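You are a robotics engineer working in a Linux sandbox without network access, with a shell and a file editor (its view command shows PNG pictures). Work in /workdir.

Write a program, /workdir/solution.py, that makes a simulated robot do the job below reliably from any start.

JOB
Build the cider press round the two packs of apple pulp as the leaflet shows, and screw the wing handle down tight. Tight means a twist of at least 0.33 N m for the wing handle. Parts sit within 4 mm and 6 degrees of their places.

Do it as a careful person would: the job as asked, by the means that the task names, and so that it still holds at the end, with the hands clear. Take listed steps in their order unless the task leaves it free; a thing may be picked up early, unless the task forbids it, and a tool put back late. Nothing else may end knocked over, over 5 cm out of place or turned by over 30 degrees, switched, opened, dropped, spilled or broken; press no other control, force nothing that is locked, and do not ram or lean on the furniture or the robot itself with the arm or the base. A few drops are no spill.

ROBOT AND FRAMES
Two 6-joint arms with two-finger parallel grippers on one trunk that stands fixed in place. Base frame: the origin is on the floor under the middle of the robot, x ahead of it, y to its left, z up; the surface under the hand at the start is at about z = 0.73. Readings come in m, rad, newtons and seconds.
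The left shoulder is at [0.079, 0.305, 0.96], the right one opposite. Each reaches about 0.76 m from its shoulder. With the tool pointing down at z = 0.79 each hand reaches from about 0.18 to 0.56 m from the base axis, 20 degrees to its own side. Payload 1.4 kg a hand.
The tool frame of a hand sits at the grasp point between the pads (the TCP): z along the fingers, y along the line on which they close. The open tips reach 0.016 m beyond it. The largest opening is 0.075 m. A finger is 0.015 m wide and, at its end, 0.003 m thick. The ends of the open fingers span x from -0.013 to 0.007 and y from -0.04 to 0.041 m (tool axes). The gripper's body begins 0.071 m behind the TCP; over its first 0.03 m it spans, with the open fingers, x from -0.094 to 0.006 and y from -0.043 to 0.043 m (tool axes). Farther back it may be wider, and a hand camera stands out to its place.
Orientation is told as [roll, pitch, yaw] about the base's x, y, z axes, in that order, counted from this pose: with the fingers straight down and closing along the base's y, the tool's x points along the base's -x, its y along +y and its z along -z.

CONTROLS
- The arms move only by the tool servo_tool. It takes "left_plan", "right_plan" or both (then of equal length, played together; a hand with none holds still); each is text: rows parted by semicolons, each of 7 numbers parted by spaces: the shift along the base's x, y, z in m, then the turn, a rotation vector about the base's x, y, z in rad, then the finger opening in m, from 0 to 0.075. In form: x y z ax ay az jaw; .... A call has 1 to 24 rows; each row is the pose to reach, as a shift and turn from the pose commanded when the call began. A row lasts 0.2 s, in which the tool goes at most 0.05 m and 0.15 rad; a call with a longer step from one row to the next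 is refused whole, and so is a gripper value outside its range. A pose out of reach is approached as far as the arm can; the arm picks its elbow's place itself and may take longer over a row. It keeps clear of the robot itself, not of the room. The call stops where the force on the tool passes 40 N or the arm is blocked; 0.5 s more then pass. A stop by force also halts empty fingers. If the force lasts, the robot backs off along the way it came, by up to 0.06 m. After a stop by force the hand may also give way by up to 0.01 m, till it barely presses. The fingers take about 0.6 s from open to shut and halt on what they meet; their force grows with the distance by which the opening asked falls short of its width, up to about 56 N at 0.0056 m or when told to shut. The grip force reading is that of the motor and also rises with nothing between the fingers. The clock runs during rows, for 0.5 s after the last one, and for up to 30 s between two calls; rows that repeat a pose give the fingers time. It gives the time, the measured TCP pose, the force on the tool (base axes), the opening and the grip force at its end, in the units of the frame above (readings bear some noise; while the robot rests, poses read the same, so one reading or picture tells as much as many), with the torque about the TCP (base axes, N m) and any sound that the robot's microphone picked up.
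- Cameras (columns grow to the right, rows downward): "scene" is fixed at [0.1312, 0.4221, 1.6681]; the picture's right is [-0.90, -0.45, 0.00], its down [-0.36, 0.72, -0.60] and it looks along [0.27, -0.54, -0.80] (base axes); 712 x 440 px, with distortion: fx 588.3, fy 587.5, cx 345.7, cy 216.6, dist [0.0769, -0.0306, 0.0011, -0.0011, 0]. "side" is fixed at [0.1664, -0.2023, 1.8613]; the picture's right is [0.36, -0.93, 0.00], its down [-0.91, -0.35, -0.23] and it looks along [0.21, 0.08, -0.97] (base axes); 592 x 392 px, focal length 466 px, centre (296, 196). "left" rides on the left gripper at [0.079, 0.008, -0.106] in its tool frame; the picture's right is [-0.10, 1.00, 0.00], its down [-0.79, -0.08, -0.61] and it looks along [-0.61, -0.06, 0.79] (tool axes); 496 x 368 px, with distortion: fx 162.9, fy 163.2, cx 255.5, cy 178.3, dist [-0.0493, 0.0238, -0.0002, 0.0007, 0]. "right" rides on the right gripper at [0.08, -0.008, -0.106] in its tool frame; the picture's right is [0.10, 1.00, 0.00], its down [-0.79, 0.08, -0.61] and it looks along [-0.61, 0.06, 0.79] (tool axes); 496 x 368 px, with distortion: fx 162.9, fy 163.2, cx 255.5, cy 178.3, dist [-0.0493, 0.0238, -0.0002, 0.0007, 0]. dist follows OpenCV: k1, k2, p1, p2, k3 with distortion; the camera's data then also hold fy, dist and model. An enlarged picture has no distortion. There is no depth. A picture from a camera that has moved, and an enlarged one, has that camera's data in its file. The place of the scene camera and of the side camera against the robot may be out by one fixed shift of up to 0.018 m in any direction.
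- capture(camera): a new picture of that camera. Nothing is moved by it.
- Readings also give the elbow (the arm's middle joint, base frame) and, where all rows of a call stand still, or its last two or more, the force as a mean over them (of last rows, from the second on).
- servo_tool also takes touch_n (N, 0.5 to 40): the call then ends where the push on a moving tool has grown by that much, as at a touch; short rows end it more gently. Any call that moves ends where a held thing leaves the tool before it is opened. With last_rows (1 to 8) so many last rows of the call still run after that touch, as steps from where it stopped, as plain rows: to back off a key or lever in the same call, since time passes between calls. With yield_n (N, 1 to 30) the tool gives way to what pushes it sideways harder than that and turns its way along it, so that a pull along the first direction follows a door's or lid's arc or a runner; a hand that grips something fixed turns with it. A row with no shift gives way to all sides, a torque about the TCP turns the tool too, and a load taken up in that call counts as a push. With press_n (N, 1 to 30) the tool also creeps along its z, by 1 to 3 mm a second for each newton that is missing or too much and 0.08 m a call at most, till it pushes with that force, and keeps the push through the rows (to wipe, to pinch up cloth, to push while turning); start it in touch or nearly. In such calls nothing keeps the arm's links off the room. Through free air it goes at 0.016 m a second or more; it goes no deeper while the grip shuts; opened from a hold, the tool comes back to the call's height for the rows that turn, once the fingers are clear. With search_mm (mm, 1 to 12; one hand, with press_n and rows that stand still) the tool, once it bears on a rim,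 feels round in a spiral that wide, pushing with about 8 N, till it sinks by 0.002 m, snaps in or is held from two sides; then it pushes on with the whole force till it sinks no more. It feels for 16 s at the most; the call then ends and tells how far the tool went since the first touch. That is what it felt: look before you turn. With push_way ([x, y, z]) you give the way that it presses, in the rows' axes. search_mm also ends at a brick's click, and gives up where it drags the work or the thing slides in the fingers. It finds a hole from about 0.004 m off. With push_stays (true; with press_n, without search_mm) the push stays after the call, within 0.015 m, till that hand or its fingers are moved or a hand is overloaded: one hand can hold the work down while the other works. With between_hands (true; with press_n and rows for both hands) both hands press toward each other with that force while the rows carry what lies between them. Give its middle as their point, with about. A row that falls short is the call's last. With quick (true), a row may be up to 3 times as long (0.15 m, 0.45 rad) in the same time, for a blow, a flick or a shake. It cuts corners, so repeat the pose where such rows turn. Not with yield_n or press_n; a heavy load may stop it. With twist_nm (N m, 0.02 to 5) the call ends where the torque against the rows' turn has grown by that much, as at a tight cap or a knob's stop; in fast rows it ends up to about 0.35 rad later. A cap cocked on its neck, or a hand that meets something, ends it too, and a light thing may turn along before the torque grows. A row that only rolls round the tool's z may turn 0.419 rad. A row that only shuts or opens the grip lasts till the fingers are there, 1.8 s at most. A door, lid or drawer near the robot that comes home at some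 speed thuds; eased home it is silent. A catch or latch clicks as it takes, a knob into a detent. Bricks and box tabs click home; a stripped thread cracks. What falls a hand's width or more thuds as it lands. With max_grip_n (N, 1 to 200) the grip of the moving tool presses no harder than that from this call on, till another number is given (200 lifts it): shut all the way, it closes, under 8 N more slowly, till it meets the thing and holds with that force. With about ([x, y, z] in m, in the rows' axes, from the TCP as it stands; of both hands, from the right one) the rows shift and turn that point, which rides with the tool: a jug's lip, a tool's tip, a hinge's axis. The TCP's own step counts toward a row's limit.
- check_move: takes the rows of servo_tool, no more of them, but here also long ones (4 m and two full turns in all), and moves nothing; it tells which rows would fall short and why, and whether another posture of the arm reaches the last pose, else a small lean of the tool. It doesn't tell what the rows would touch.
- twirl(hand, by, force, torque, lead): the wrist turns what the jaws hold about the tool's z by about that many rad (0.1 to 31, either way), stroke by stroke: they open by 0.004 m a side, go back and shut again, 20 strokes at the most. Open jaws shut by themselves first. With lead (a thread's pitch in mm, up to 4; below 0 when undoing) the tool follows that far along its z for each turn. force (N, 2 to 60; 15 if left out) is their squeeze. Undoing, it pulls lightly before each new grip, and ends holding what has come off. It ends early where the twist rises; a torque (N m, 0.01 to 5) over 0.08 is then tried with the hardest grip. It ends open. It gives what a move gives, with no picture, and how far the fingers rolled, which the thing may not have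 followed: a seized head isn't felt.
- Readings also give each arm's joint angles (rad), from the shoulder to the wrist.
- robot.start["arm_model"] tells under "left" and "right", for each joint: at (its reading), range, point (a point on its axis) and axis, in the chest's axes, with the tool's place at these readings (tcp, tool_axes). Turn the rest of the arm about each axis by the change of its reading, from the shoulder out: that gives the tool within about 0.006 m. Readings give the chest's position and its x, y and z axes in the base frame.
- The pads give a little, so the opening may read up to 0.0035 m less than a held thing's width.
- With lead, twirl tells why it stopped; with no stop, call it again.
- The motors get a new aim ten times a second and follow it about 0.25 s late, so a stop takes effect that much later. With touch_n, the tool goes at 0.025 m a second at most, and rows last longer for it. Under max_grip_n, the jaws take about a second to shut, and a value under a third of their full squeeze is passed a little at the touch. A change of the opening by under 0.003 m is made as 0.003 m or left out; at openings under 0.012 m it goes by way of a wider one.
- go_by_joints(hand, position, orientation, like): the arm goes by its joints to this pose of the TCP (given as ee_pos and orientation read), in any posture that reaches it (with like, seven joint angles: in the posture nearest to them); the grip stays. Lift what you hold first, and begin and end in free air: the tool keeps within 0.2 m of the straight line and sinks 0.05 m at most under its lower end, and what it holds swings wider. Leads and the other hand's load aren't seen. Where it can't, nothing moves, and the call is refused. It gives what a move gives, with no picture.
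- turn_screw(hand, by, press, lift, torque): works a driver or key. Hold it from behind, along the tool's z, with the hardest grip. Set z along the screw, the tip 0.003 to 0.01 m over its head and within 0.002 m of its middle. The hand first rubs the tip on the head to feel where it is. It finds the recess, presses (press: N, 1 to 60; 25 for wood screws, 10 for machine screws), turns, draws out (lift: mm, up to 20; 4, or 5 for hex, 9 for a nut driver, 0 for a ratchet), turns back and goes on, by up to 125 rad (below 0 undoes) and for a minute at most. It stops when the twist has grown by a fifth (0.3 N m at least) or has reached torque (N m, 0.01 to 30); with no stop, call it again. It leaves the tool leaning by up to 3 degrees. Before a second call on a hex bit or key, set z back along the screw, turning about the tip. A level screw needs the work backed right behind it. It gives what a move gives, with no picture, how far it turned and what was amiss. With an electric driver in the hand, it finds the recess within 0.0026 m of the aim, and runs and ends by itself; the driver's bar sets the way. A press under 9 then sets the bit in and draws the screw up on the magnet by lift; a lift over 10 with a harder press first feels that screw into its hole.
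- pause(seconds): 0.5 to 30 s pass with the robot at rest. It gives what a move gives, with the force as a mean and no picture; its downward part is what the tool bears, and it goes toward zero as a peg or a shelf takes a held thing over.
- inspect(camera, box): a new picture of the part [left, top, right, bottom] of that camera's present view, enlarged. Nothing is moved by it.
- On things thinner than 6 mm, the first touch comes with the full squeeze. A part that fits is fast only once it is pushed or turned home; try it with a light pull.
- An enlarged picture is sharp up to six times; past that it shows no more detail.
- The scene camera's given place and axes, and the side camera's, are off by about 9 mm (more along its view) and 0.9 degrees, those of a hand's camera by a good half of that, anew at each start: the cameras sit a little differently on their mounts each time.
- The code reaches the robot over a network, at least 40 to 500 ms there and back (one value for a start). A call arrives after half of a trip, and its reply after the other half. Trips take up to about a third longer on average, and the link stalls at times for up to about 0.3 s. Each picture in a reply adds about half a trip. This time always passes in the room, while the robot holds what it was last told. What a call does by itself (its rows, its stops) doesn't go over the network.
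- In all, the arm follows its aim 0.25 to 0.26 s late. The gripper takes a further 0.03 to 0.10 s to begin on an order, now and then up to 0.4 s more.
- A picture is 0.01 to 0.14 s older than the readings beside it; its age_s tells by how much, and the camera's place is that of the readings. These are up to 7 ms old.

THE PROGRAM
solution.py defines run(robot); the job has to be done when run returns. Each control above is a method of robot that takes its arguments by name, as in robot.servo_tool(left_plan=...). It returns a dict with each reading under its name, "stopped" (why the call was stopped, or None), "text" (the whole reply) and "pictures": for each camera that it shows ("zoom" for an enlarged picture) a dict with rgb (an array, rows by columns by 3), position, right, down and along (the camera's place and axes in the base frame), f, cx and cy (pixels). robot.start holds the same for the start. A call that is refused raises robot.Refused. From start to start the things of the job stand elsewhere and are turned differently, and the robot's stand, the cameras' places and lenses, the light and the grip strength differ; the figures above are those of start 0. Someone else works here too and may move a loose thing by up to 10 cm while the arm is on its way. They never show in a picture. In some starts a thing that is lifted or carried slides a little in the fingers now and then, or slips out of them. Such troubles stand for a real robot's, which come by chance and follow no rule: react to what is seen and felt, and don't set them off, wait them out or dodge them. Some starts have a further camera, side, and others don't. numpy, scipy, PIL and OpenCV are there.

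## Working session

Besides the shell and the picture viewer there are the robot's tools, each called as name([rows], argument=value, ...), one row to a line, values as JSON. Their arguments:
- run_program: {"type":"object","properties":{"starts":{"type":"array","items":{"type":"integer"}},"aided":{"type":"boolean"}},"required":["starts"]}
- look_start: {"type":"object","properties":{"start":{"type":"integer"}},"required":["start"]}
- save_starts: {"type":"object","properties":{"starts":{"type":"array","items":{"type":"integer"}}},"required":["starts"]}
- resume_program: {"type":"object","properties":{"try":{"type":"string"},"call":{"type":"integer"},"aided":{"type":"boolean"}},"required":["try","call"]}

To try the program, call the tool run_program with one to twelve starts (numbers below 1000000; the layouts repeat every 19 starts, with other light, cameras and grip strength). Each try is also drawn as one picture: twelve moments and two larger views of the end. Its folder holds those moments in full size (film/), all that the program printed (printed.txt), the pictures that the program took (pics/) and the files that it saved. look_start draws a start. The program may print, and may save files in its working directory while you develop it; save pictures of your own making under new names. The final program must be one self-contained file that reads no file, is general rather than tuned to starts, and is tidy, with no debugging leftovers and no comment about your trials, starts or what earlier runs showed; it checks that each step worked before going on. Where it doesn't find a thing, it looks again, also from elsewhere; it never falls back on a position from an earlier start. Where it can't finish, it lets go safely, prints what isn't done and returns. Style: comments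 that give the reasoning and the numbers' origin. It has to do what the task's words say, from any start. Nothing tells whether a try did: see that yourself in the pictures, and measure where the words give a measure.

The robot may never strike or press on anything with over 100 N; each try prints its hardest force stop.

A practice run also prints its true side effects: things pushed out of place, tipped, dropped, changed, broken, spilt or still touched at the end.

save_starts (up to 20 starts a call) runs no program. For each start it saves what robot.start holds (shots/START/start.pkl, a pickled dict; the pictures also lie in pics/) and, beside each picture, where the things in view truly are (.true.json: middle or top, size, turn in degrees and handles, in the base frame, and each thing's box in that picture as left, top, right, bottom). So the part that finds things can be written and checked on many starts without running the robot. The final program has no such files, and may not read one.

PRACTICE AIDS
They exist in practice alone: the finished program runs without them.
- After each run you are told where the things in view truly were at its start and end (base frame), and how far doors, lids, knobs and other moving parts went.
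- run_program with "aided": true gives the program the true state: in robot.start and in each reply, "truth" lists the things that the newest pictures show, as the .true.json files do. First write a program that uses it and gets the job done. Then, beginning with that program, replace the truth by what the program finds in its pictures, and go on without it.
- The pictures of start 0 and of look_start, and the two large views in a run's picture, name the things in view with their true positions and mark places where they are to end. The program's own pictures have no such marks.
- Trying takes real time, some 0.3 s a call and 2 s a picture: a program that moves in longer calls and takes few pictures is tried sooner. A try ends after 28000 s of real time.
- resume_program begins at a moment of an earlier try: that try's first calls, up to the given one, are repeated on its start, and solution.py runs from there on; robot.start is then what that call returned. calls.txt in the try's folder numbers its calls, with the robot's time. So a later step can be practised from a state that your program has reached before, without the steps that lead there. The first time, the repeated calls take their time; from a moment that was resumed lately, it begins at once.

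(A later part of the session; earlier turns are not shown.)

run_program(starts=[0,1,2,4,5,6,7,8,9])

```text
start 0: the program ran to its end; ended at 112 s after 58 calls; force stops 0; side effects: none; picture: runs/019_start0/film.png
truly, at the start (base frame, m): press pan middle [0.519, -0.228, 0.838], turned -84.0 degrees; oak stave middle [0.621, 0.115, 0.796], turned -93.0 degrees; oak stave middle [0.616, 0.026, 0.796], turned -93.0 degrees; oak stave middle [0.566, 0.118, 0.796], turned -93.0 degrees; oak stave middle [0.561, 0.028, 0.796], turned -93.0 degrees; oak stave middle [0.511, 0.121, 0.796], turned -93.0 degrees; oak stave middle [0.506, 0.031, 0.796], turned -93.0 degrees; oak stave middle [0.456, 0.124, 0.796], turned -93.0 degrees; oak stave middle [0.451, 0.034, 0.796], turned -93.0 degrees; pack of apple pulp middle [0.314, 0.134, 0.751], turned 141.0 degrees; half round plate middle [0.463, -0.452, 0.757], turned -90.0 degrees; pack of apple pulp middle [0.309, -0.078, 0.75], turned 132.0 degrees; half round plate middle [0.462, -0.564, 0.757], turned -90.0 degrees; basket hoop middle [0.576, -0.478, 0.759], turned -90.0 degrees; bridge block middle [0.593, -0.591, 0.751], turned -90.0 degrees; thrust collar middle [0.351, -0.62, 0.743], turned -43.0 degrees
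truly, at the end (base frame, m): press pan middle [0.519, -0.228, 0.838], turned -84.0 degrees; oak stave middle [0.621, 0.115, 0.796], turned -93.0 degrees; oak stave middle [0.616, 0.026, 0.796], turned -93.0 degrees; oak stave middle [0.566, 0.118, 0.796], turned -93.0 degrees; oak stave middle [0.561, 0.028, 0.796], turned -93.0 degrees; oak stave middle [0.511, 0.121, 0.796], turned -93.0 degrees; oak stave middle [0.506, 0.031, 0.796], turned -93.0 degrees; oak stave middle [0.456, 0.124, 0.796], turned -93.0 degrees; oak stave middle [0.451, 0.034, 0.796], turned -93.0 degrees; pack of apple pulp middle [0.314, 0.134, 0.751], turned 141.0 degrees; half round plate middle [0.463, -0.452, 0.757], turned -90.0 degrees; pack of apple pulp middle [0.309, -0.078, 0.75], turned 132.0 degrees; half round plate middle [0.462, -0.564, 0.757], turned -90.0 degrees; basket hoop middle [0.576, -0.478, 0.759], turned -90.0 degrees; bridge block middle [0.593, -0.591, 0.751], turned -90.0 degrees; thrust collar middle [0.351, -0.62, 0.743], turned -43.0 degrees
pan off [-2.  -0.3  0.4] 58 calls wing [ 0.38 -0.48  0.75] t1

start 1: the program ran to its end; ended at 93 s after 54 calls; force stops 0; side effects: none; picture: runs/019_start1/film.png
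truly, at the start (base frame, m): press pan middle [0.422, -0.007, 0.838], turned -80.0 degrees; oak stave middle [0.565, 0.328, 0.796], turned -91.0 degrees; oak stave middle [0.564, 0.238, 0.796], turned -91.0 degrees; oak stave middle [0.51, 0.328, 0.796], turned -91.0 degrees; oak stave middle [0.509, 0.238, 0.796], turned -91.0 degrees; oak stave middle [0.455, 0.329, 0.796], turned -91.0 degrees; oak stave middle [0.454, 0.239, 0.796], turned -91.0 degrees; oak stave middle [0.4, 0.329, 0.796], turned -91.0 degrees; oak stave middle [0.399, 0.239, 0.796], turned -91.0 degrees; pack of apple pulp middle [0.327, 0.394, 0.786], turned 158.0 degrees; half round plate middle [0.398, -0.256, 0.757], turned -87.0 degrees; pack of apple pulp middle [0.324, 0.204, 0.786], turned 127.0 degrees; half round plate middle [0.405, -0.368, 0.757], turned -87.0 degrees; basket hoop middle [0.513, -0.275, 0.759], turned -87.0 degrees; bridge block middle [0.537, -0.387, 0.751], turned -87.0 degrees; thrust collar middle [0.297, -0.377, 0.745], turned -26.0 degrees
truly, at the end (base frame, m): press pan middle [0.422, -0.007, 0.838], turned -80.0 degrees; oak stave middle [0.565, 0.328, 0.796], turned -91.0 degrees; oak stave middle [0.564, 0.238, 0.796], turned -91.0 degrees; oak stave middle [0.51, 0.328, 0.796], turned -91.0 degrees; oak stave middle [0.509, 0.238, 0.796], turned -91.0 degrees; oak stave middle [0.455, 0.329, 0.796], turned -91.0 degrees; oak stave middle [0.454, 0.239, 0.796], turned -91.0 degrees; oak stave middle [0.4, 0.329, 0.796], turned -91.0 degrees; oak stave middle [0.399, 0.239, 0.796], turned -91.0 degrees; pack of apple pulp middle [0.327, 0.394, 0.786], turned 158.0 degrees; half round plate middle [0.398, -0.256, 0.757], turned -87.0 degrees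; pack of apple pulp middle [0.324, 0.204, 0.786], turned 127.0 degrees; half round plate middle [0.405, -0.368, 0.757], turned -87.0 degrees; basket hoop middle [0.513, -0.275, 0.759], turned -87.0 degrees; bridge block middle [0.537, -0.387, 0.751], turned -87.0 degrees; thrust collar middle [0.297, -0.377, 0.745], turned -26.0 degrees
pan off [0.1 0.9 0.2] 54 calls stave d3 y-4 t2/0 | wing [ 0.3  -0.26  0.75] t1

start 2: the program ran to its end; ended at 95 s after 57 calls; force stops 0; side effects: none; picture: runs/019_start2/film.png
truly, at the start (base frame, m): press pan middle [0.496, -0.132, 0.838], turned -95.0 degrees; oak stave middle [0.617, 0.254, 0.796], turned -86.0 degrees; oak stave middle [0.624, 0.164, 0.796], turned -86.0 degrees; oak stave middle [0.562, 0.25, 0.796], turned -86.0 degrees; oak stave middle [0.569, 0.16, 0.796], turned -86.0 degrees; oak stave middle [0.507, 0.245, 0.796], turned -86.0 degrees; oak stave middle [0.514, 0.156, 0.796], turned -86.0 degrees; oak stave middle [0.453, 0.241, 0.796], turned -86.0 degrees; oak stave middle [0.459, 0.152, 0.796], turned -86.0 degrees; pack of apple pulp middle [0.403, 0.276, 0.786], turned 105.0 degrees; half round plate middle [0.456, -0.339, 0.757], turned -93.0 degrees; pack of apple pulp middle [0.406, 0.107, 0.786], turned -60.0 degrees; half round plate middle [0.45, -0.451, 0.757], turned -93.0 degrees; basket hoop middle [0.568, -0.372, 0.759], turned -93.0 degrees; bridge block middle [0.579, -0.486, 0.751], turned -93.0 degrees; thrust collar middle [0.377, -0.466, 0.746], turned -93.0 degrees
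truly, at the end (base frame, m): press pan middle [0.496, -0.132, 0.838], turned -95.0 degrees; oak stave middle [0.617, 0.254, 0.796], turned -86.0 degrees; oak stave middle [0.624, 0.164, 0.796], turned -86.0 degrees; oak stave middle [0.562, 0.25, 0.796], turned -86.0 degrees; oak stave middle [0.569, 0.16, 0.796], turned -86.0 degrees; oak stave middle [0.507, 0.245, 0.796], turned -86.0 degrees; oak stave middle [0.514, 0.156, 0.796], turned -86.0 degrees; oak stave middle [0.453, 0.241, 0.796], turned -86.0 degrees; oak stave middle [0.459, 0.152, 0.796], turned -86.0 degrees; pack of apple pulp middle [0.403, 0.276, 0.786], turned 105.0 degrees; half round plate middle [0.456, -0.339, 0.757], turned -93.0 degrees; pack of apple pulp middle [0.406, 0.107, 0.786], turned -60.0 degrees; half round plate middle [0.45, -0.451, 0.757], turned -93.0 degrees; basket hoop middle [0.568, -0.372, 0.759], turned -93.0 degrees; bridge block middle [0.579, -0.486, 0.751], turned -93.0 degrees; thrust collar middle [0.377, -0.466, 0.746], turned -93.0 degrees
pan off [-2.3  2.5  0.6] 57 calls wing [ 0.36 -0.32  0.75] t2

start 4: the program ran to its end; ended at 79 s after 54 calls; force stops 0; side effects: none; picture: runs/019_start4/film.png
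truly, at the start (base frame, m): press pan middle [0.524, 0.025, 0.838], turned -83.0 degrees; oak stave middle [0.621, 0.383, 0.796], turned -87.0 degrees; oak stave middle [0.625, 0.293, 0.796], turned -87.0 degrees; oak stave middle [0.566, 0.381, 0.796], turned -87.0 degrees; oak stave middle [0.57, 0.291, 0.796], turned -87.0 degrees; oak stave middle [0.511, 0.378, 0.796], turned -87.0 degrees; oak stave middle [0.515, 0.288, 0.796], turned -87.0 degrees; oak stave middle [0.456, 0.376, 0.796], turned -87.0 degrees; oak stave middle [0.46, 0.286, 0.796], turned -87.0 degrees; pack of apple pulp middle [0.38, 0.398, 0.786], turned -140.0 degrees; half round plate middle [0.45, -0.197, 0.757], turned -90.0 degrees; pack of apple pulp middle [0.297, 0.293, 0.75], turned -117.0 degrees; half round plate middle [0.449, -0.309, 0.757], turned -90.0 degrees; basket hoop middle [0.563, -0.223, 0.759], turned -90.0 degrees; bridge block middle [0.58, -0.336, 0.751], turned -90.0 degrees; thrust collar middle [0.34, -0.343, 0.745], turned -164.0 degrees
truly, at the end (base frame, m): press pan middle [0.524, 0.025, 0.838], turned -83.0 degrees; oak stave middle [0.621, 0.383, 0.796], turned -87.0 degrees; oak stave middle [0.625, 0.293, 0.796], turned -87.0 degrees; oak stave middle [0.566, 0.381, 0.796], turned -87.0 degrees; oak stave middle [0.57, 0.291, 0.796], turned -87.0 degrees; oak stave middle [0.511, 0.378, 0.796], turned -87.0 degrees; oak stave middle [0.515, 0.288, 0.796], turned -87.0 degrees; oak stave middle [0.456, 0.376, 0.796], turned -87.0 degrees; oak stave middle [0.46, 0.286, 0.796], turned -87.0 degrees; pack of apple pulp middle [0.38, 0.398, 0.786], turned -140.0 degrees; half round plate middle [0.45, -0.197, 0.757], turned -90.0 degrees;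 pack of apple pulp middle [0.297, 0.293, 0.75], turned -117.0 degrees; half round plate middle [0.449, -0.309, 0.757], turned -90.0 degrees; basket hoop middle [0.563, -0.223, 0.759], turned -90.0 degrees; bridge block middle [0.58, -0.336, 0.751], turned -90.0 degrees; thrust collar middle [0.34, -0.343, 0.745], turned -164.0 degrees
pan off [0.1 4.7 0.5] 54 calls wing [ 0.35 -0.16  0.75] t3

start 5: the program ran to its end; ended at 135 s after 66 calls; force stops 0; side effects: none; picture: runs/019_start5/film.png
truly, at the start (base frame, m): press pan middle [0.461, -0.006, 0.838], turned -102.0 degrees; oak stave middle [0.617, 0.333, 0.796], turned -95.0 degrees; oak stave middle [0.609, 0.243, 0.796], turned -95.0 degrees; oak stave middle [0.562, 0.338, 0.796], turned -95.0 degrees; oak stave middle [0.555, 0.248, 0.796], turned -95.0 degrees; oak stave middle [0.507, 0.342, 0.796], turned -95.0 degrees; oak stave middle [0.5, 0.252, 0.796], turned -95.0 degrees; oak stave middle [0.452, 0.347, 0.796], turned -95.0 degrees; oak stave middle [0.445, 0.257, 0.796], turned -95.0 degrees; pack of apple pulp middle [0.386, 0.372, 0.786], turned -4.0 degrees; half round plate middle [0.442, -0.241, 0.757], turned -90.0 degrees; pack of apple pulp middle [0.363, 0.231, 0.786], turned 140.0 degrees; half round plate middle [0.442, -0.353, 0.757], turned -90.0 degrees; basket hoop middle [0.556, -0.267, 0.759], turned -90.0 degrees; bridge block middle [0.573, -0.38, 0.751], turned -90.0 degrees; thrust collar middle [0.371, -0.371, 0.746], turned -90.0 degrees
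truly, at the end (base frame, m): press pan middle [0.461, -0.006, 0.838], turned -102.0 degrees; oak stave middle [0.617, 0.333, 0.796], turned -95.0 degrees; oak stave middle [0.609, 0.243, 0.796], turned -95.0 degrees; oak stave middle [0.562, 0.338, 0.796], turned -95.0 degrees; oak stave middle [0.555, 0.248, 0.796], turned -95.0 degrees; oak stave middle [0.507, 0.342, 0.796], turned -95.0 degrees; oak stave middle [0.5, 0.252, 0.796], turned -95.0 degrees; oak stave middle [0.452, 0.347, 0.796], turned -95.0 degrees; oak stave middle [0.445, 0.257, 0.796], turned -95.0 degrees; pack of apple pulp middle [0.386, 0.372, 0.786], turned -4.0 degrees; half round plate middle [0.442, -0.241, 0.757], turned -90.0 degrees; pack of apple pulp middle [0.363, 0.231, 0.786], turned 140.0 degrees; half round plate middle [0.442, -0.353, 0.757], turned -90.0 degrees; basket hoop middle [0.556, -0.267, 0.759], turned -90.0 degrees; bridge block middle [0.573, -0.38, 0.751], turned -90.0 degrees; thrust collar middle [0.371, -0.371, 0.746], turned -90.0 degrees
pan off [-5.2  7.9  0. ] 66 calls wing [ 0.36 -0.25  0.75] t3

start 6: the program ran to its end; ended at 132 s after 65 calls; force stops 0; side effects: none; picture: runs/019_start6/film.png
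truly, at the start (base frame, m): press pan middle [0.535, 0.204, 0.838], turned -91.0 degrees; oak stave middle [0.612, 0.536, 0.796], turned -88.0 degrees; oak stave middle [0.615, 0.446, 0.796], turned -88.0 degrees; oak stave middle [0.557, 0.534, 0.796], turned -88.0 degrees; oak stave middle [0.56, 0.444, 0.796], turned -88.0 degrees; oak stave middle [0.502, 0.532, 0.796], turned -88.0 degrees; oak stave middle [0.505, 0.442, 0.796], turned -88.0 degrees; oak stave middle [0.447, 0.53, 0.796], turned -88.0 degrees; oak stave middle [0.45, 0.44, 0.796], turned -88.0 degrees; pack of apple pulp middle [0.385, 0.539, 0.786], turned -88.0 degrees; half round plate middle [0.449, -0.051, 0.757], turned -90.0 degrees; pack of apple pulp middle [0.369, 0.384, 0.786], turned -123.0 degrees; half round plate middle [0.449, -0.163, 0.757], turned -90.0 degrees; basket hoop middle [0.563, -0.077, 0.759], turned -90.0 degrees; bridge block middle [0.58, -0.19, 0.751], turned -90.0 degrees; thrust collar middle [0.353, -0.116, 0.746], turned -153.0 degrees
truly, at the end (base frame, m): press pan middle [0.535, 0.204, 0.838], turned -91.0 degrees; oak stave middle [0.612, 0.536, 0.796], turned -88.0 degrees; oak stave middle [0.615, 0.446, 0.796], turned -88.0 degrees; oak stave middle [0.557, 0.534, 0.796], turned -88.0 degrees; oak stave middle [0.56, 0.444, 0.796], turned -88.0 degrees; oak stave middle [0.502, 0.532, 0.796], turned -88.0 degrees; oak stave middle [0.505, 0.442, 0.796], turned -88.0 degrees; oak stave middle [0.447, 0.53, 0.796], turned -88.0 degrees; oak stave middle [0.45, 0.44, 0.796], turned -88.0 degrees; pack of apple pulp middle [0.385, 0.539, 0.786], turned -88.0 degrees; half round plate middle [0.449, -0.051, 0.757], turned -90.0 degrees; pack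 of apple pulp middle [0.369, 0.384, 0.786], turned -123.0 degrees; half round plate middle [0.449, -0.163, 0.757], turned -90.0 degrees; basket hoop middle [0.563, -0.077, 0.759], turned -90.0 degrees; bridge block middle [0.58, -0.19, 0.751], turned -90.0 degrees; thrust collar middle [0.353, -0.116, 0.746], turned -153.0 degrees
pan off [ 2.4 -5.7  0.4] 65 calls wing [ 0.36 -0.01  0.75] t1

start 7: the program ran to its end; ended at 139 s after 68 calls; force stops 0; side effects: none; picture: runs/019_start7/film.png
truly, at the start (base frame, m): press pan middle [0.461, 0.147, 0.838], turned -83.0 degrees; oak stave middle [0.577, 0.465, 0.796], turned -93.0 degrees; oak stave middle [0.572, 0.375, 0.796], turned -93.0 degrees; oak stave middle [0.522, 0.468, 0.796], turned -93.0 degrees; oak stave middle [0.517, 0.378, 0.796], turned -93.0 degrees; oak stave middle [0.467, 0.471, 0.796], turned -93.0 degrees; oak stave middle [0.462, 0.381, 0.796], turned -93.0 degrees; oak stave middle [0.412, 0.473, 0.796], turned -93.0 degrees; oak stave middle [0.407, 0.384, 0.796], turned -93.0 degrees; pack of apple pulp middle [0.352, 0.488, 0.786], turned -93.0 degrees; half round plate middle [0.406, -0.072, 0.757], turned -85.0 degrees; pack of apple pulp middle [0.269, 0.338, 0.751], turned 152.0 degrees; half round plate middle [0.416, -0.183, 0.757], turned -85.0 degrees; basket hoop middle [0.522, -0.087, 0.759], turned -85.0 degrees; bridge block middle [0.549, -0.198, 0.751], turned -85.0 degrees; thrust collar middle [0.349, -0.184, 0.746], turned -47.0 degrees
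truly, at the end (base frame, m): press pan middle [0.461, 0.147, 0.838], turned -83.0 degrees; oak stave middle [0.577, 0.465, 0.796], turned -93.0 degrees; oak stave middle [0.572, 0.375, 0.796], turned -93.0 degrees; oak stave middle [0.522, 0.468, 0.796], turned -93.0 degrees; oak stave middle [0.517, 0.378, 0.796], turned -93.0 degrees; oak stave middle [0.467, 0.471, 0.796], turned -93.0 degrees; oak stave middle [0.462, 0.381, 0.796], turned -93.0 degrees; oak stave middle [0.412, 0.473, 0.796], turned -93.0 degrees; oak stave middle [0.407, 0.384, 0.796], turned -93.0 degrees; pack of apple pulp middle [0.352, 0.488, 0.786], turned -93.0 degrees; half round plate middle [0.406, -0.072, 0.757], turned -85.0 degrees; pack of apple pulp middle [0.269, 0.338, 0.751], turned 152.0 degrees; half round plate middle [0.416, -0.183, 0.757], turned -85.0 degrees; basket hoop middle [0.522, -0.087, 0.759], turned -85.0 degrees; bridge block middle [0.549, -0.198, 0.751], turned -85.0 degrees; thrust collar middle [0.349, -0.184, 0.746], turned -47.0 degrees
pan off [ 6.1 -9.9  0.5] 68 calls stave d5 y0 t2/0 | wing [ 0.31 -0.05  0.75] t4

start 8: the program ran to its end; ended at 182 s after 76 calls; force stops 0; side effects: none; picture: runs/019_start8/film.png
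truly, at the start (base frame, m): press pan middle [0.503, -0.207, 0.838], turned -82.0 degrees; oak stave middle [0.613, 0.119, 0.796], turned -91.0 degrees; oak stave middle [0.611, 0.029, 0.796], turned -91.0 degrees; oak stave middle [0.558, 0.12, 0.796], turned -91.0 degrees; oak stave middle [0.556, 0.03, 0.796], turned -91.0 degrees; oak stave middle [0.503, 0.121, 0.796], turned -91.0 degrees; oak stave middle [0.501, 0.031, 0.796], turned -91.0 degrees; oak stave middle [0.448, 0.122, 0.796], turned -91.0 degrees; oak stave middle [0.446, 0.032, 0.796], turned -91.0 degrees; pack of apple pulp middle [0.377, 0.069, 0.786], turned 108.0 degrees; half round plate middle [0.441, -0.436, 0.757], turned -81.0 degrees; pack of apple pulp middle [0.385, -0.037, 0.786], turned -173.0 degrees; half round plate middle [0.459, -0.546, 0.757], turned -81.0 degrees; basket hoop middle [0.558, -0.444, 0.759], turned -81.0 degrees; bridge block middle [0.592, -0.552, 0.751], turned -81.0 degrees; thrust collar middle [0.385, -0.602, 0.746], turned 65.0 degrees
truly, at the end (base frame, m): press pan middle [0.503, -0.207, 0.838], turned -82.0 degrees; oak stave middle [0.613, 0.119, 0.796], turned -91.0 degrees; oak stave middle [0.611, 0.029, 0.796], turned -91.0 degrees; oak stave middle [0.558, 0.12, 0.796], turned -91.0 degrees; oak stave middle [0.556, 0.03, 0.796], turned -91.0 degrees; oak stave middle [0.503, 0.121, 0.796], turned -91.0 degrees; oak stave middle [0.501, 0.031, 0.796], turned -91.0 degrees; oak stave middle [0.448, 0.122, 0.796], turned -91.0 degrees; oak stave middle [0.446, 0.032, 0.796], turned -91.0 degrees; pack of apple pulp middle [0.377, 0.069, 0.786], turned 108.0 degrees; half round plate middle [0.441, -0.436, 0.757], turned -81.0 degrees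; pack of apple pulp middle [0.385, -0.037, 0.786], turned -173.0 degrees; half round plate middle [0.459, -0.546, 0.757], turned -81.0 degrees; basket hoop middle [0.558, -0.444, 0.759], turned -81.0 degrees; bridge block middle [0.592, -0.552, 0.751], turned -81.0 degrees; thrust collar middle [0.385, -0.602, 0.746], turned 65.0 degrees
pan off [-2.5  1.1  0.3] 76 calls collar d2 y24 t5/0 | wing [ 0.34 -0.46  0.75] t4

start 9: the program ran to its end; ended at 88 s after 55 calls; force stops 0; side effects: none; picture: runs/019_start9/film.png
truly, at the start (base frame, m): press pan middle [0.506, 0.109, 0.838], turned -93.0 degrees; oak stave middle [0.614, 0.438, 0.796], turned -87.0 degrees; oak stave middle [0.618, 0.348, 0.796], turned -87.0 degrees; oak stave middle [0.559, 0.435, 0.796], turned -87.0 degrees; oak stave middle [0.563, 0.345, 0.796], turned -87.0 degrees; oak stave middle [0.504, 0.433, 0.796], turned -87.0 degrees; oak stave middle [0.508, 0.343, 0.796], turned -87.0 degrees; oak stave middle [0.449, 0.43, 0.796], turned -87.0 degrees; oak stave middle [0.453, 0.34, 0.796], turned -87.0 degrees; pack of apple pulp middle [0.351, 0.485, 0.786], turned -126.0 degrees; half round plate middle [0.451, -0.128, 0.757], turned -89.0 degrees; pack of apple pulp middle [0.393, 0.326, 0.786], turned -87.0 degrees; half round plate middle [0.413, -0.287, 0.757], turned -97.0 degrees; basket hoop middle [0.565, -0.152, 0.759], turned -89.0 degrees; bridge block middle [0.584, -0.265, 0.751], turned -89.0 degrees; thrust collar middle [0.339, -0.273, 0.743], turned -9.0 degrees
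truly, at the end (base frame, m): press pan middle [0.506, 0.109, 0.838], turned -93.0 degrees; oak stave middle [0.614, 0.438, 0.796], turned -87.0 degrees; oak stave middle [0.618, 0.348, 0.796], turned -87.0 degrees; oak stave middle [0.559, 0.435, 0.796], turned -87.0 degrees; oak stave middle [0.563, 0.345, 0.796], turned -87.0 degrees; oak stave middle [0.504, 0.433, 0.796], turned -87.0 degrees; oak stave middle [0.508, 0.343, 0.796], turned -87.0 degrees; oak stave middle [0.449, 0.43, 0.796], turned -87.0 degrees; oak stave middle [0.453, 0.34, 0.796], turned -87.0 degrees; pack of apple pulp middle [0.351, 0.485, 0.786], turned -126.0 degrees; half round plate middle [0.451, -0.128, 0.757], turned -89.0 degrees; pack of apple pulp middle [0.393, 0.326, 0.786], turned -87.0 degrees; half round plate middle [0.413, -0.287, 0.757], turned -97.0 degrees; basket hoop middle [0.565, -0.152, 0.759], turned -89.0 degrees; bridge block middle [0.584, -0.265, 0.751], turned -89.0 degrees; thrust collar middle [0.339, -0.273, 0.743], turned -9.0 degrees
pan off [-0.5  2.   0.3] 55 calls wing [ 0.38 -0.15  0.75] t4
```

run_program(starts=[10,11,12,13,14,15,16,17,18])

```text
start 10: the program ran to its end; ended at 93 s after 55 calls; force stops 0; side effects: none; picture: runs/020_start10/film.png
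truly, at the start (base frame, m): press pan middle [0.534, -0.251, 0.838], turned -89.0 degrees; oak stave middle [0.624, 0.149, 0.796], turned -89.0 degrees; oak stave middle [0.625, 0.059, 0.796], turned -89.0 degrees; oak stave middle [0.569, 0.149, 0.796], turned -89.0 degrees; oak stave middle [0.57, 0.059, 0.796], turned -89.0 degrees; oak stave middle [0.514, 0.148, 0.796], turned -89.0 degrees; oak stave middle [0.515, 0.058, 0.796], turned -89.0 degrees; oak stave middle [0.459, 0.148, 0.796], turned -89.0 degrees; oak stave middle [0.46, 0.058, 0.796], turned -89.0 degrees; pack of apple pulp middle [0.386, 0.176, 0.786], turned 121.0 degrees; half round plate middle [0.435, -0.444, 0.757], turned -88.0 degrees; pack of apple pulp middle [0.392, -0.022, 0.785], turned 57.0 degrees; half round plate middle [0.425, -0.597, 0.757], turned -91.0 degrees; basket hoop middle [0.55, -0.466, 0.759], turned -88.0 degrees; bridge block middle [0.571, -0.578, 0.751], turned -88.0 degrees; thrust collar middle [0.341, -0.579, 0.746], turned 110.0 degrees
truly, at the end (base frame, m): press pan middle [0.534, -0.251, 0.838], turned -89.0 degrees; oak stave middle [0.624, 0.149, 0.796], turned -89.0 degrees; oak stave middle [0.625, 0.059, 0.796], turned -89.0 degrees; oak stave middle [0.569, 0.149, 0.796], turned -89.0 degrees; oak stave middle [0.57, 0.059, 0.796], turned -89.0 degrees; oak stave middle [0.514, 0.148, 0.796], turned -89.0 degrees; oak stave middle [0.515, 0.058, 0.796], turned -89.0 degrees; oak stave middle [0.459, 0.148, 0.796], turned -89.0 degrees; oak stave middle [0.46, 0.058, 0.796], turned -89.0 degrees; pack of apple pulp middle [0.386, 0.176, 0.786], turned 121.0 degrees; half round plate middle [0.435, -0.444, 0.757], turned -88.0 degrees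; pack of apple pulp middle [0.392, -0.022, 0.785], turned 57.0 degrees; half round plate middle [0.425, -0.597, 0.757], turned -91.0 degrees; basket hoop middle [0.55, -0.466, 0.759], turned -88.0 degrees; bridge block middle [0.571, -0.578, 0.751], turned -88.0 degrees; thrust collar middle [0.341, -0.579, 0.746], turned 110.0 degrees
pan off [-2.2  0.1  0.3] 55 calls wing [ 0.34 -0.47  0.75] t1

start 11: the program ran to its end; ended at 388 s after 140 calls; force stops 0; side effects: none; picture: runs/020_start11/film.png
truly, at the start (base frame, m): press pan middle [0.532, -0.026, 0.838], turned -82.0 degrees; oak stave middle [0.623, 0.345, 0.796], turned -88.0 degrees; oak stave middle [0.627, 0.255, 0.796], turned -88.0 degrees; oak stave middle [0.568, 0.342, 0.796], turned -88.0 degrees; oak stave middle [0.572, 0.253, 0.796], turned -88.0 degrees; oak stave middle [0.513, 0.34, 0.796], turned -88.0 degrees; oak stave middle [0.517, 0.25, 0.796], turned -88.0 degrees; oak stave middle [0.458, 0.338, 0.796], turned -88.0 degrees; oak stave middle [0.462, 0.248, 0.796], turned -88.0 degrees; pack of apple pulp middle [0.367, 0.344, 0.786], turned 176.0 degrees; half round plate middle [0.461, -0.225, 0.757], turned -91.0 degrees; pack of apple pulp middle [0.38, 0.192, 0.786], turned -15.0 degrees; half round plate middle [0.46, -0.337, 0.757], turned -91.0 degrees; basket hoop middle [0.575, -0.252, 0.759], turned -91.0 degrees; bridge block middle [0.59, -0.365, 0.751], turned -91.0 degrees; thrust collar middle [0.397, -0.401, 0.744], turned -81.0 degrees
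truly, at the end (base frame, m): press pan middle [0.532, -0.026, 0.838], turned -82.0 degrees; oak stave middle [0.623, 0.345, 0.796], turned -88.0 degrees; oak stave middle [0.627, 0.255, 0.796], turned -88.0 degrees; oak stave middle [0.568, 0.342, 0.796], turned -88.0 degrees; oak stave middle [0.572, 0.253, 0.796], turned -88.0 degrees; oak stave middle [0.513, 0.34, 0.796], turned -88.0 degrees; oak stave middle [0.517, 0.25, 0.796], turned -88.0 degrees; oak stave middle [0.458, 0.338, 0.796], turned -88.0 degrees; oak stave middle [0.462, 0.248, 0.796], turned -88.0 degrees; pack of apple pulp middle [0.367, 0.344, 0.786], turned 176.0 degrees; half round plate middle [0.461, -0.225, 0.757], turned -91.0 degrees; pack of apple pulp middle [0.38, 0.192, 0.786], turned -15.0 degrees; half round plate middle [0.46, -0.337, 0.757], turned -91.0 degrees; basket hoop middle [0.575, -0.252, 0.759], turned -91.0 degrees; bridge block middle [0.59, -0.365, 0.751], turned -91.0 degrees; thrust collar middle [0.397, -0.401, 0.744], turned -81.0 degrees
Traceback (most recent call last):
  File "solution.py", line 1934, in run
    try: main(REC,s)
         ~~~~^^^^^^^
  File "solution.py", line 1962, in main
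    sc.set_out(); report(c,s)
    ~~~~~~~~~~^^
  File "solution.py", line 1744, in set_out
    self.find(["board", "board"] + PARTS)
    ~~~~~~~~~^^^^^^^^^^^^^^^^^^^^^^^^^^^^
  File "solution.py", line 1811, in find
    raise Trouble("not to be seen: " + ", ".join(wanted))
<run_path>.Trouble: not to be seen: stave

start 12: the program ran to its end; ended at 136 s after 66 calls; force stops 0; side effects: none; picture: runs/020_start12/film.png
truly, at the start (base frame, m): press pan middle [0.443, 0.144, 0.838], turned -90.0 degrees; oak stave middle [0.563, 0.474, 0.796], turned -91.0 degrees; oak stave middle [0.561, 0.384, 0.796], turned -91.0 degrees; oak stave middle [0.508, 0.474, 0.796], turned -91.0 degrees; oak stave middle [0.506, 0.384, 0.796], turned -91.0 degrees; oak stave middle [0.453, 0.475, 0.796], turned -91.0 degrees; oak stave middle [0.451, 0.385, 0.796], turned -91.0 degrees; oak stave middle [0.398, 0.476, 0.796], turned -91.0 degrees; oak stave middle [0.396, 0.386, 0.796], turned -91.0 degrees; pack of apple pulp middle [0.321, 0.492, 0.786], turned 88.0 degrees; half round plate middle [0.401, -0.083, 0.757], turned -91.0 degrees; pack of apple pulp middle [0.305, 0.322, 0.786], turned 134.0 degrees; half round plate middle [0.399, -0.195, 0.757], turned -91.0 degrees; basket hoop middle [0.514, -0.111, 0.759], turned -91.0 degrees; bridge block middle [0.529, -0.225, 0.751], turned -91.0 degrees; thrust collar middle [0.318, -0.128, 0.746], turned 92.0 degrees
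truly, at the end (base frame, m): press pan middle [0.443, 0.144, 0.838], turned -90.0 degrees; oak stave middle [0.563, 0.474, 0.796], turned -91.0 degrees; oak stave middle [0.561, 0.384, 0.796], turned -91.0 degrees; oak stave middle [0.508, 0.474, 0.796], turned -91.0 degrees; oak stave middle [0.506, 0.384, 0.796], turned -91.0 degrees; oak stave middle [0.453, 0.475, 0.796], turned -91.0 degrees; oak stave middle [0.451, 0.385, 0.796], turned -91.0 degrees; oak stave middle [0.398, 0.476, 0.796], turned -91.0 degrees; oak stave middle [0.396, 0.386, 0.796], turned -91.0 degrees; pack of apple pulp middle [0.321, 0.492, 0.786], turned 88.0 degrees; half round plate middle [0.401, -0.083, 0.757], turned -91.0 degrees; pack of apple pulp middle [0.305, 0.322, 0.786], turned 134.0 degrees; half round plate middle [0.399, -0.195, 0.757], turned -91.0 degrees; basket hoop middle [0.514, -0.111, 0.759], turned -91.0 degrees; bridge block middle [0.529, -0.225, 0.751], turned -91.0 degrees; thrust collar middle [0.318, -0.128, 0.746], turned 92.0 degrees
pan off [-2.  -1.1  0.4] 66 calls wing [ 0.31 -0.05  0.75] t3

start 13: the program ran to its end; ended at 85 s after 55 calls; force stops 0; side effects: none; picture: runs/020_start13/film.png
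truly, at the start (base frame, m): press pan middle [0.502, 0.196, 0.838], turned -92.0 degrees; oak stave middle [0.63, 0.54, 0.796], turned -89.0 degrees; oak stave middle [0.631, 0.45, 0.796], turned -89.0 degrees; oak stave middle [0.575, 0.539, 0.796], turned -89.0 degrees; oak stave middle [0.576, 0.449, 0.796], turned -89.0 degrees; oak stave middle [0.52, 0.538, 0.796], turned -89.0 degrees; oak stave middle [0.521, 0.448, 0.796], turned -89.0 degrees; oak stave middle [0.465, 0.537, 0.796], turned -89.0 degrees; oak stave middle [0.466, 0.447, 0.796], turned -89.0 degrees; pack of apple pulp middle [0.392, 0.55, 0.786], turned 93.0 degrees; half round plate middle [0.468, -0.033, 0.757], turned -89.0 degrees; pack of apple pulp middle [0.406, 0.435, 0.786], turned -89.0 degrees; half round plate middle [0.442, -0.201, 0.757], turned 162.0 degrees; basket hoop middle [0.582, -0.058, 0.759], turned -89.0 degrees; bridge block middle [0.6, -0.171, 0.751], turned -89.0 degrees; thrust collar middle [0.388, -0.113, 0.746], turned -164.0 degrees
truly, at the end (base frame, m): press pan middle [0.502, 0.196, 0.838], turned -92.0 degrees; oak stave middle [0.63, 0.54, 0.796], turned -89.0 degrees; oak stave middle [0.631, 0.45, 0.796], turned -89.0 degrees; oak stave middle [0.575, 0.539, 0.796], turned -89.0 degrees; oak stave middle [0.576, 0.449, 0.796], turned -89.0 degrees; oak stave middle [0.52, 0.538, 0.796], turned -89.0 degrees; oak stave middle [0.521, 0.448, 0.796], turned -89.0 degrees; oak stave middle [0.465, 0.537, 0.796], turned -89.0 degrees; oak stave middle [0.466, 0.447, 0.796], turned -89.0 degrees; pack of apple pulp middle [0.392, 0.55, 0.786], turned 93.0 degrees; half round plate middle [0.468, -0.033, 0.757], turned -89.0 degrees; pack of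 apple pulp middle [0.406, 0.435, 0.786], turned -89.0 degrees; half round plate middle [0.442, -0.201, 0.757], turned 162.0 degrees; basket hoop middle [0.582, -0.058, 0.759], turned -89.0 degrees; bridge block middle [0.6, -0.171, 0.751], turned -89.0 degrees; thrust collar middle [0.388, -0.113, 0.746], turned -164.0 degrees
pan off [-5.1  5.2  0.5] 55 calls wing [ 0.35 -0.03  0.75] t23

start 14: the program ran to its end; ended at 122 s after 60 calls; force stops 0; side effects: none; picture: runs/020_start14/film.png
truly, at the start (base frame, m): press pan middle [0.474, 0.018, 0.838], turned -86.0 degrees; oak stave middle [0.615, 0.325, 0.796], turned -90.0 degrees; oak stave middle [0.615, 0.235, 0.796], turned -90.0 degrees; oak stave middle [0.56, 0.325, 0.796], turned -90.0 degrees; oak stave middle [0.56, 0.235, 0.796], turned -90.0 degrees; oak stave middle [0.505, 0.325, 0.796], turned -90.0 degrees; oak stave middle [0.505, 0.235, 0.796], turned -90.0 degrees; oak stave middle [0.45, 0.325, 0.796], turned -90.0 degrees; oak stave middle [0.45, 0.235, 0.796], turned -90.0 degrees; pack of apple pulp middle [0.368, 0.392, 0.786], turned -51.0 degrees; half round plate middle [0.436, -0.233, 0.757], turned -89.0 degrees; pack of apple pulp middle [0.359, 0.22, 0.786], turned -146.0 degrees; half round plate middle [0.439, -0.345, 0.757], turned -89.0 degrees; basket hoop middle [0.551, -0.256, 0.759], turned -89.0 degrees; bridge block middle [0.57, -0.369, 0.751], turned -89.0 degrees; thrust collar middle [0.343, -0.376, 0.746], turned -117.0 degrees
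truly, at the end (base frame, m): press pan middle [0.474, 0.018, 0.838], turned -86.0 degrees; oak stave middle [0.615, 0.325, 0.796], turned -90.0 degrees; oak stave middle [0.615, 0.235, 0.796], turned -90.0 degrees; oak stave middle [0.56, 0.325, 0.796], turned -90.0 degrees; oak stave middle [0.56, 0.235, 0.796], turned -90.0 degrees; oak stave middle [0.505, 0.325, 0.796], turned -90.0 degrees; oak stave middle [0.505, 0.235, 0.796], turned -90.0 degrees; oak stave middle [0.45, 0.325, 0.796], turned -90.0 degrees; oak stave middle [0.45, 0.235, 0.796], turned -90.0 degrees; pack of apple pulp middle [0.368, 0.392, 0.786], turned -51.0 degrees; half round plate middle [0.436, -0.233, 0.757], turned -89.0 degrees; pack of apple pulp middle [0.359, 0.22, 0.786], turned -146.0 degrees; half round plate middle [0.439, -0.345, 0.757], turned -89.0 degrees; basket hoop middle [0.551, -0.256, 0.759], turned -89.0 degrees; bridge block middle [0.57, -0.369, 0.751], turned -89.0 degrees; thrust collar middle [0.343, -0.376, 0.746], turned -117.0 degrees
pan off [ 1.3 -8.   0.3] 60 calls wing [ 0.36 -0.23  0.75] t1

start 15: the program ran to its end; ended at 298 s after 132 calls; force stops 0; side effects: none; picture: runs/020_start15/film.png
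truly, at the start (base frame, m): press pan middle [0.427, 0.149, 0.838], turned -89.0 degrees; oak stave middle [0.515, 0.475, 0.796], turned -90.0 degrees; oak stave middle [0.515, 0.385, 0.796], turned -90.0 degrees; oak stave middle [0.46, 0.475, 0.796], turned -90.0 degrees; oak stave middle [0.46, 0.385, 0.796], turned -90.0 degrees; oak stave middle [0.405, 0.475, 0.796], turned -90.0 degrees; oak stave middle [0.405, 0.385, 0.796], turned -90.0 degrees; oak stave middle [0.35, 0.475, 0.796], turned -90.0 degrees; oak stave middle [0.35, 0.385, 0.796], turned -90.0 degrees; pack of apple pulp middle [0.289, 0.541, 0.786], turned 72.0 degrees; half round plate middle [0.356, -0.09, 0.757], turned -89.0 degrees; pack of apple pulp middle [0.253, 0.424, 0.786], turned 137.0 degrees; half round plate middle [0.359, -0.202, 0.757], turned -89.0 degrees; basket hoop middle [0.471, -0.113, 0.759], turned -89.0 degrees; bridge block middle [0.49, -0.226, 0.751], turned -89.0 degrees; thrust collar middle [0.288, -0.222, 0.746], turned -89.0 degrees
truly, at the end (base frame, m): press pan middle [0.427, 0.149, 0.838], turned -89.0 degrees; oak stave middle [0.515, 0.475, 0.796], turned -90.0 degrees; oak stave middle [0.515, 0.385, 0.796], turned -90.0 degrees; oak stave middle [0.46, 0.475, 0.796], turned -90.0 degrees; oak stave middle [0.46, 0.385, 0.796], turned -90.0 degrees; oak stave middle [0.405, 0.475, 0.796], turned -90.0 degrees; oak stave middle [0.405, 0.385, 0.796], turned -90.0 degrees; oak stave middle [0.35, 0.475, 0.796], turned -90.0 degrees; oak stave middle [0.35, 0.385, 0.796], turned -90.0 degrees; pack of apple pulp middle [0.289, 0.541, 0.786], turned 72.0 degrees; half round plate middle [0.356, -0.09, 0.757], turned -89.0 degrees; pack of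 apple pulp middle [0.253, 0.424, 0.786], turned 137.0 degrees; half round plate middle [0.359, -0.202, 0.757], turned -89.0 degrees; basket hoop middle [0.471, -0.113, 0.759], turned -89.0 degrees; bridge block middle [0.49, -0.226, 0.751], turned -89.0 degrees; thrust collar middle [0.288, -0.222, 0.746], turned -89.0 degrees
Traceback (most recent call last):
  File "solution.py", line 1934, in run
    try: main(REC,s)
         ~~~~^^^^^^^
  File "solution.py", line 1962, in main
    sc.set_out(); report(c,s)
    ~~~~~~~~~~^^
  File "solution.py", line 1744, in set_out
    self.find(["board", "board"] + PARTS)
    ~~~~~~~~~^^^^^^^^^^^^^^^^^^^^^^^^^^^^
  File "solution.py", line 1811, in find
    raise Trouble("not to be seen: " + ", ".join(wanted))
<run_path>.Trouble: not to be seen: wing

start 16: the program ran to its end; ended at 129 s after 65 calls; force stops 0; side effects: none; picture: runs/020_start16/film.png
truly, at the start (base frame, m): press pan middle [0.48, 0.177, 0.838], turned -93.0 degrees; oak stave middle [0.561, 0.532, 0.796], turned -86.0 degrees; oak stave middle [0.567, 0.442, 0.796], turned -86.0 degrees; oak stave middle [0.506, 0.528, 0.796], turned -86.0 degrees; oak stave middle [0.512, 0.439, 0.796], turned -86.0 degrees; oak stave middle [0.451, 0.525, 0.796], turned -86.0 degrees; oak stave middle [0.457, 0.435, 0.796], turned -86.0 degrees; oak stave middle [0.396, 0.521, 0.796], turned -86.0 degrees; oak stave middle [0.402, 0.431, 0.796], turned -86.0 degrees; pack of apple pulp middle [0.306, 0.553, 0.786], turned 172.0 degrees; half round plate middle [0.405, -0.045, 0.757], turned -86.0 degrees; pack of apple pulp middle [0.31, 0.398, 0.786], turned 114.0 degrees; half round plate middle [0.413, -0.157, 0.757], turned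 -86.0 degrees; basket hoop middle [0.52, -0.063, 0.759], turned -86.0 degrees; bridge block middle [0.545, -0.174, 0.751], turned -86.0 degrees; thrust collar middle [0.343, -0.181, 0.746], turned -86.0 degrees
truly, at the end (base frame, m): press pan middle [0.48, 0.177, 0.838], turned -93.0 degrees; oak stave middle [0.561, 0.532, 0.796], turned -86.0 degrees; oak stave middle [0.567, 0.442, 0.796], turned -86.0 degrees; oak stave middle [0.506, 0.528, 0.796], turned -86.0 degrees; oak stave middle [0.512, 0.439, 0.796], turned -86.0 degrees; oak stave middle [0.451, 0.525, 0.796], turned -86.0 degrees; oak stave middle [0.457, 0.435, 0.796], turned -86.0 degrees; oak stave middle [0.396, 0.521, 0.796], turned -86.0 degrees; oak stave middle [0.402, 0.431, 0.796], turned -86.0 degrees; pack of apple pulp middle [0.306, 0.553, 0.786], turned 172.0 degrees; half round plate middle [0.405, -0.045, 0.757], turned -86.0 degrees; pack of apple pulp middle [0.31, 0.398, 0.786], turned 114.0 degrees; half round plate middle [0.413, -0.157, 0.757], turned -86.0 degrees; basket hoop middle [0.52, -0.063, 0.759], turned -86.0 degrees; bridge block middle [0.545, -0.174, 0.751], turned -86.0 degrees; thrust collar middle [0.343, -0.181, 0.746], turned -86.0 degrees
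pan off [ 2.6 -6.9  0.4] 65 calls wing [ 0.3  -0.01  0.75] t0

start 17: the program ran to its end; ended at 118 s after 58 calls; force stops 0; side effects: none; picture: runs/020_start17/film.png
truly, at the start (base frame, m): press pan middle [0.453, -0.068, 0.838], turned -80.0 degrees; oak stave middle [0.562, 0.293, 0.796], turned -87.0 degrees; oak stave middle [0.567, 0.203, 0.796], turned -87.0 degrees; oak stave middle [0.508, 0.29, 0.796], turned -87.0 degrees; oak stave middle [0.512, 0.2, 0.796], turned -87.0 degrees; oak stave middle [0.453, 0.287, 0.796], turned -87.0 degrees; oak stave middle [0.457, 0.197, 0.796], turned -87.0 degrees; oak stave middle [0.398, 0.284, 0.796], turned -87.0 degrees; oak stave middle [0.402, 0.194, 0.796], turned -87.0 degrees; pack of apple pulp middle [0.302, 0.324, 0.786], turned -44.0 degrees; half round plate middle [0.394, -0.301, 0.757], turned -87.0 degrees; pack of apple pulp middle [0.342, 0.18, 0.786], turned -87.0 degrees; half round plate middle [0.399, -0.413, 0.757], turned -87.0 degrees; basket hoop middle [0.526, -0.302, 0.759], turned 87.0 degrees; bridge block middle [0.531, -0.434, 0.751], turned -87.0 degrees; thrust collar middle [0.305, -0.424, 0.746], turned 126.0 degrees
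truly, at the end (base frame, m): press pan middle [0.453, -0.068, 0.838], turned -80.0 degrees; oak stave middle [0.562, 0.293, 0.796], turned -87.0 degrees; oak stave middle [0.567, 0.203, 0.796], turned -87.0 degrees; oak stave middle [0.508, 0.29, 0.796], turned -87.0 degrees; oak stave middle [0.512, 0.2, 0.796], turned -87.0 degrees; oak stave middle [0.453, 0.287, 0.796], turned -87.0 degrees; oak stave middle [0.457, 0.197, 0.796], turned -87.0 degrees; oak stave middle [0.398, 0.284, 0.796], turned -87.0 degrees; oak stave middle [0.402, 0.194, 0.796], turned -87.0 degrees; pack of apple pulp middle [0.302, 0.324, 0.786], turned -44.0 degrees; half round plate middle [0.394, -0.301, 0.757], turned -87.0 degrees; pack of apple pulp middle [0.342, 0.18, 0.786], turned -87.0 degrees; half round plate middle [0.399, -0.413, 0.757], turned -87.0 degrees; basket hoop middle [0.526, -0.302, 0.759], turned 87.0 degrees; bridge block middle [0.531, -0.434, 0.751], turned -87.0 degrees; thrust collar middle [0.305, -0.424, 0.746], turned 126.0 degrees
pan off [-0.4  4.8  0.6] 58 calls wing [ 0.26 -0.29  0.74] t91

start 18: the program ran to its end; ended at 90 s after 53 calls; force stops 0; side effects: none; picture: runs/020_start18/film.png
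truly, at the start (base frame, m): press pan middle [0.529, 0.067, 0.838], turned -89.0 degrees; oak stave middle [0.606, 0.441, 0.796], turned -85.0 degrees; oak stave middle [0.614, 0.351, 0.796], turned -85.0 degrees; oak stave middle [0.552, 0.436, 0.796], turned -85.0 degrees; oak stave middle [0.559, 0.346, 0.796], turned -85.0 degrees; oak stave middle [0.497, 0.431, 0.796], turned -85.0 degrees; oak stave middle [0.505, 0.341, 0.796], turned -85.0 degrees; oak stave middle [0.442, 0.426, 0.796], turned -85.0 degrees; oak stave middle [0.45, 0.337, 0.796], turned -85.0 degrees; pack of apple pulp middle [0.39, 0.553, 0.75], turned 177.0 degrees; half round plate middle [0.459, -0.146, 0.757], turned -90.0 degrees; pack of apple pulp middle [0.37, 0.305, 0.786], turned 45.0 degrees; half round plate middle [0.371, -0.169, 0.757], turned -12.0 degrees; basket hoop middle [0.583, -0.157, 0.759], turned 2.0 degrees; bridge block middle [0.589, -0.285, 0.751], turned -90.0 degrees; thrust collar middle [0.455, -0.257, 0.746], turned 68.0 degrees
truly, at the end (base frame, m): press pan middle [0.529, 0.067, 0.838], turned -89.0 degrees; oak stave middle [0.606, 0.441, 0.796], turned -85.0 degrees; oak stave middle [0.614, 0.351, 0.796], turned -85.0 degrees; oak stave middle [0.552, 0.436, 0.796], turned -85.0 degrees; oak stave middle [0.559, 0.346, 0.796], turned -85.0 degrees; oak stave middle [0.497, 0.431, 0.796], turned -85.0 degrees; oak stave middle [0.505, 0.341, 0.796], turned -85.0 degrees; oak stave middle [0.442, 0.426, 0.796], turned -85.0 degrees; oak stave middle [0.45, 0.337, 0.796], turned -85.0 degrees; pack of apple pulp middle [0.39, 0.553, 0.75], turned 177.0 degrees; half round plate middle [0.459, -0.146, 0.757], turned -90.0 degrees; pack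 of apple pulp middle [0.37, 0.305, 0.786], turned 45.0 degrees; half round plate middle [0.371, -0.169, 0.757], turned -12.0 degrees; basket hoop middle [0.583, -0.157, 0.759], turned 2.0 degrees; bridge block middle [0.589, -0.285, 0.751], turned -90.0 degrees; thrust collar middle [0.455, -0.257, 0.746], turned 68.0 degrees
pan off [-7.1  5.   0. ] 53 calls wing [ 0.33 -0.09  0.75] t20
```

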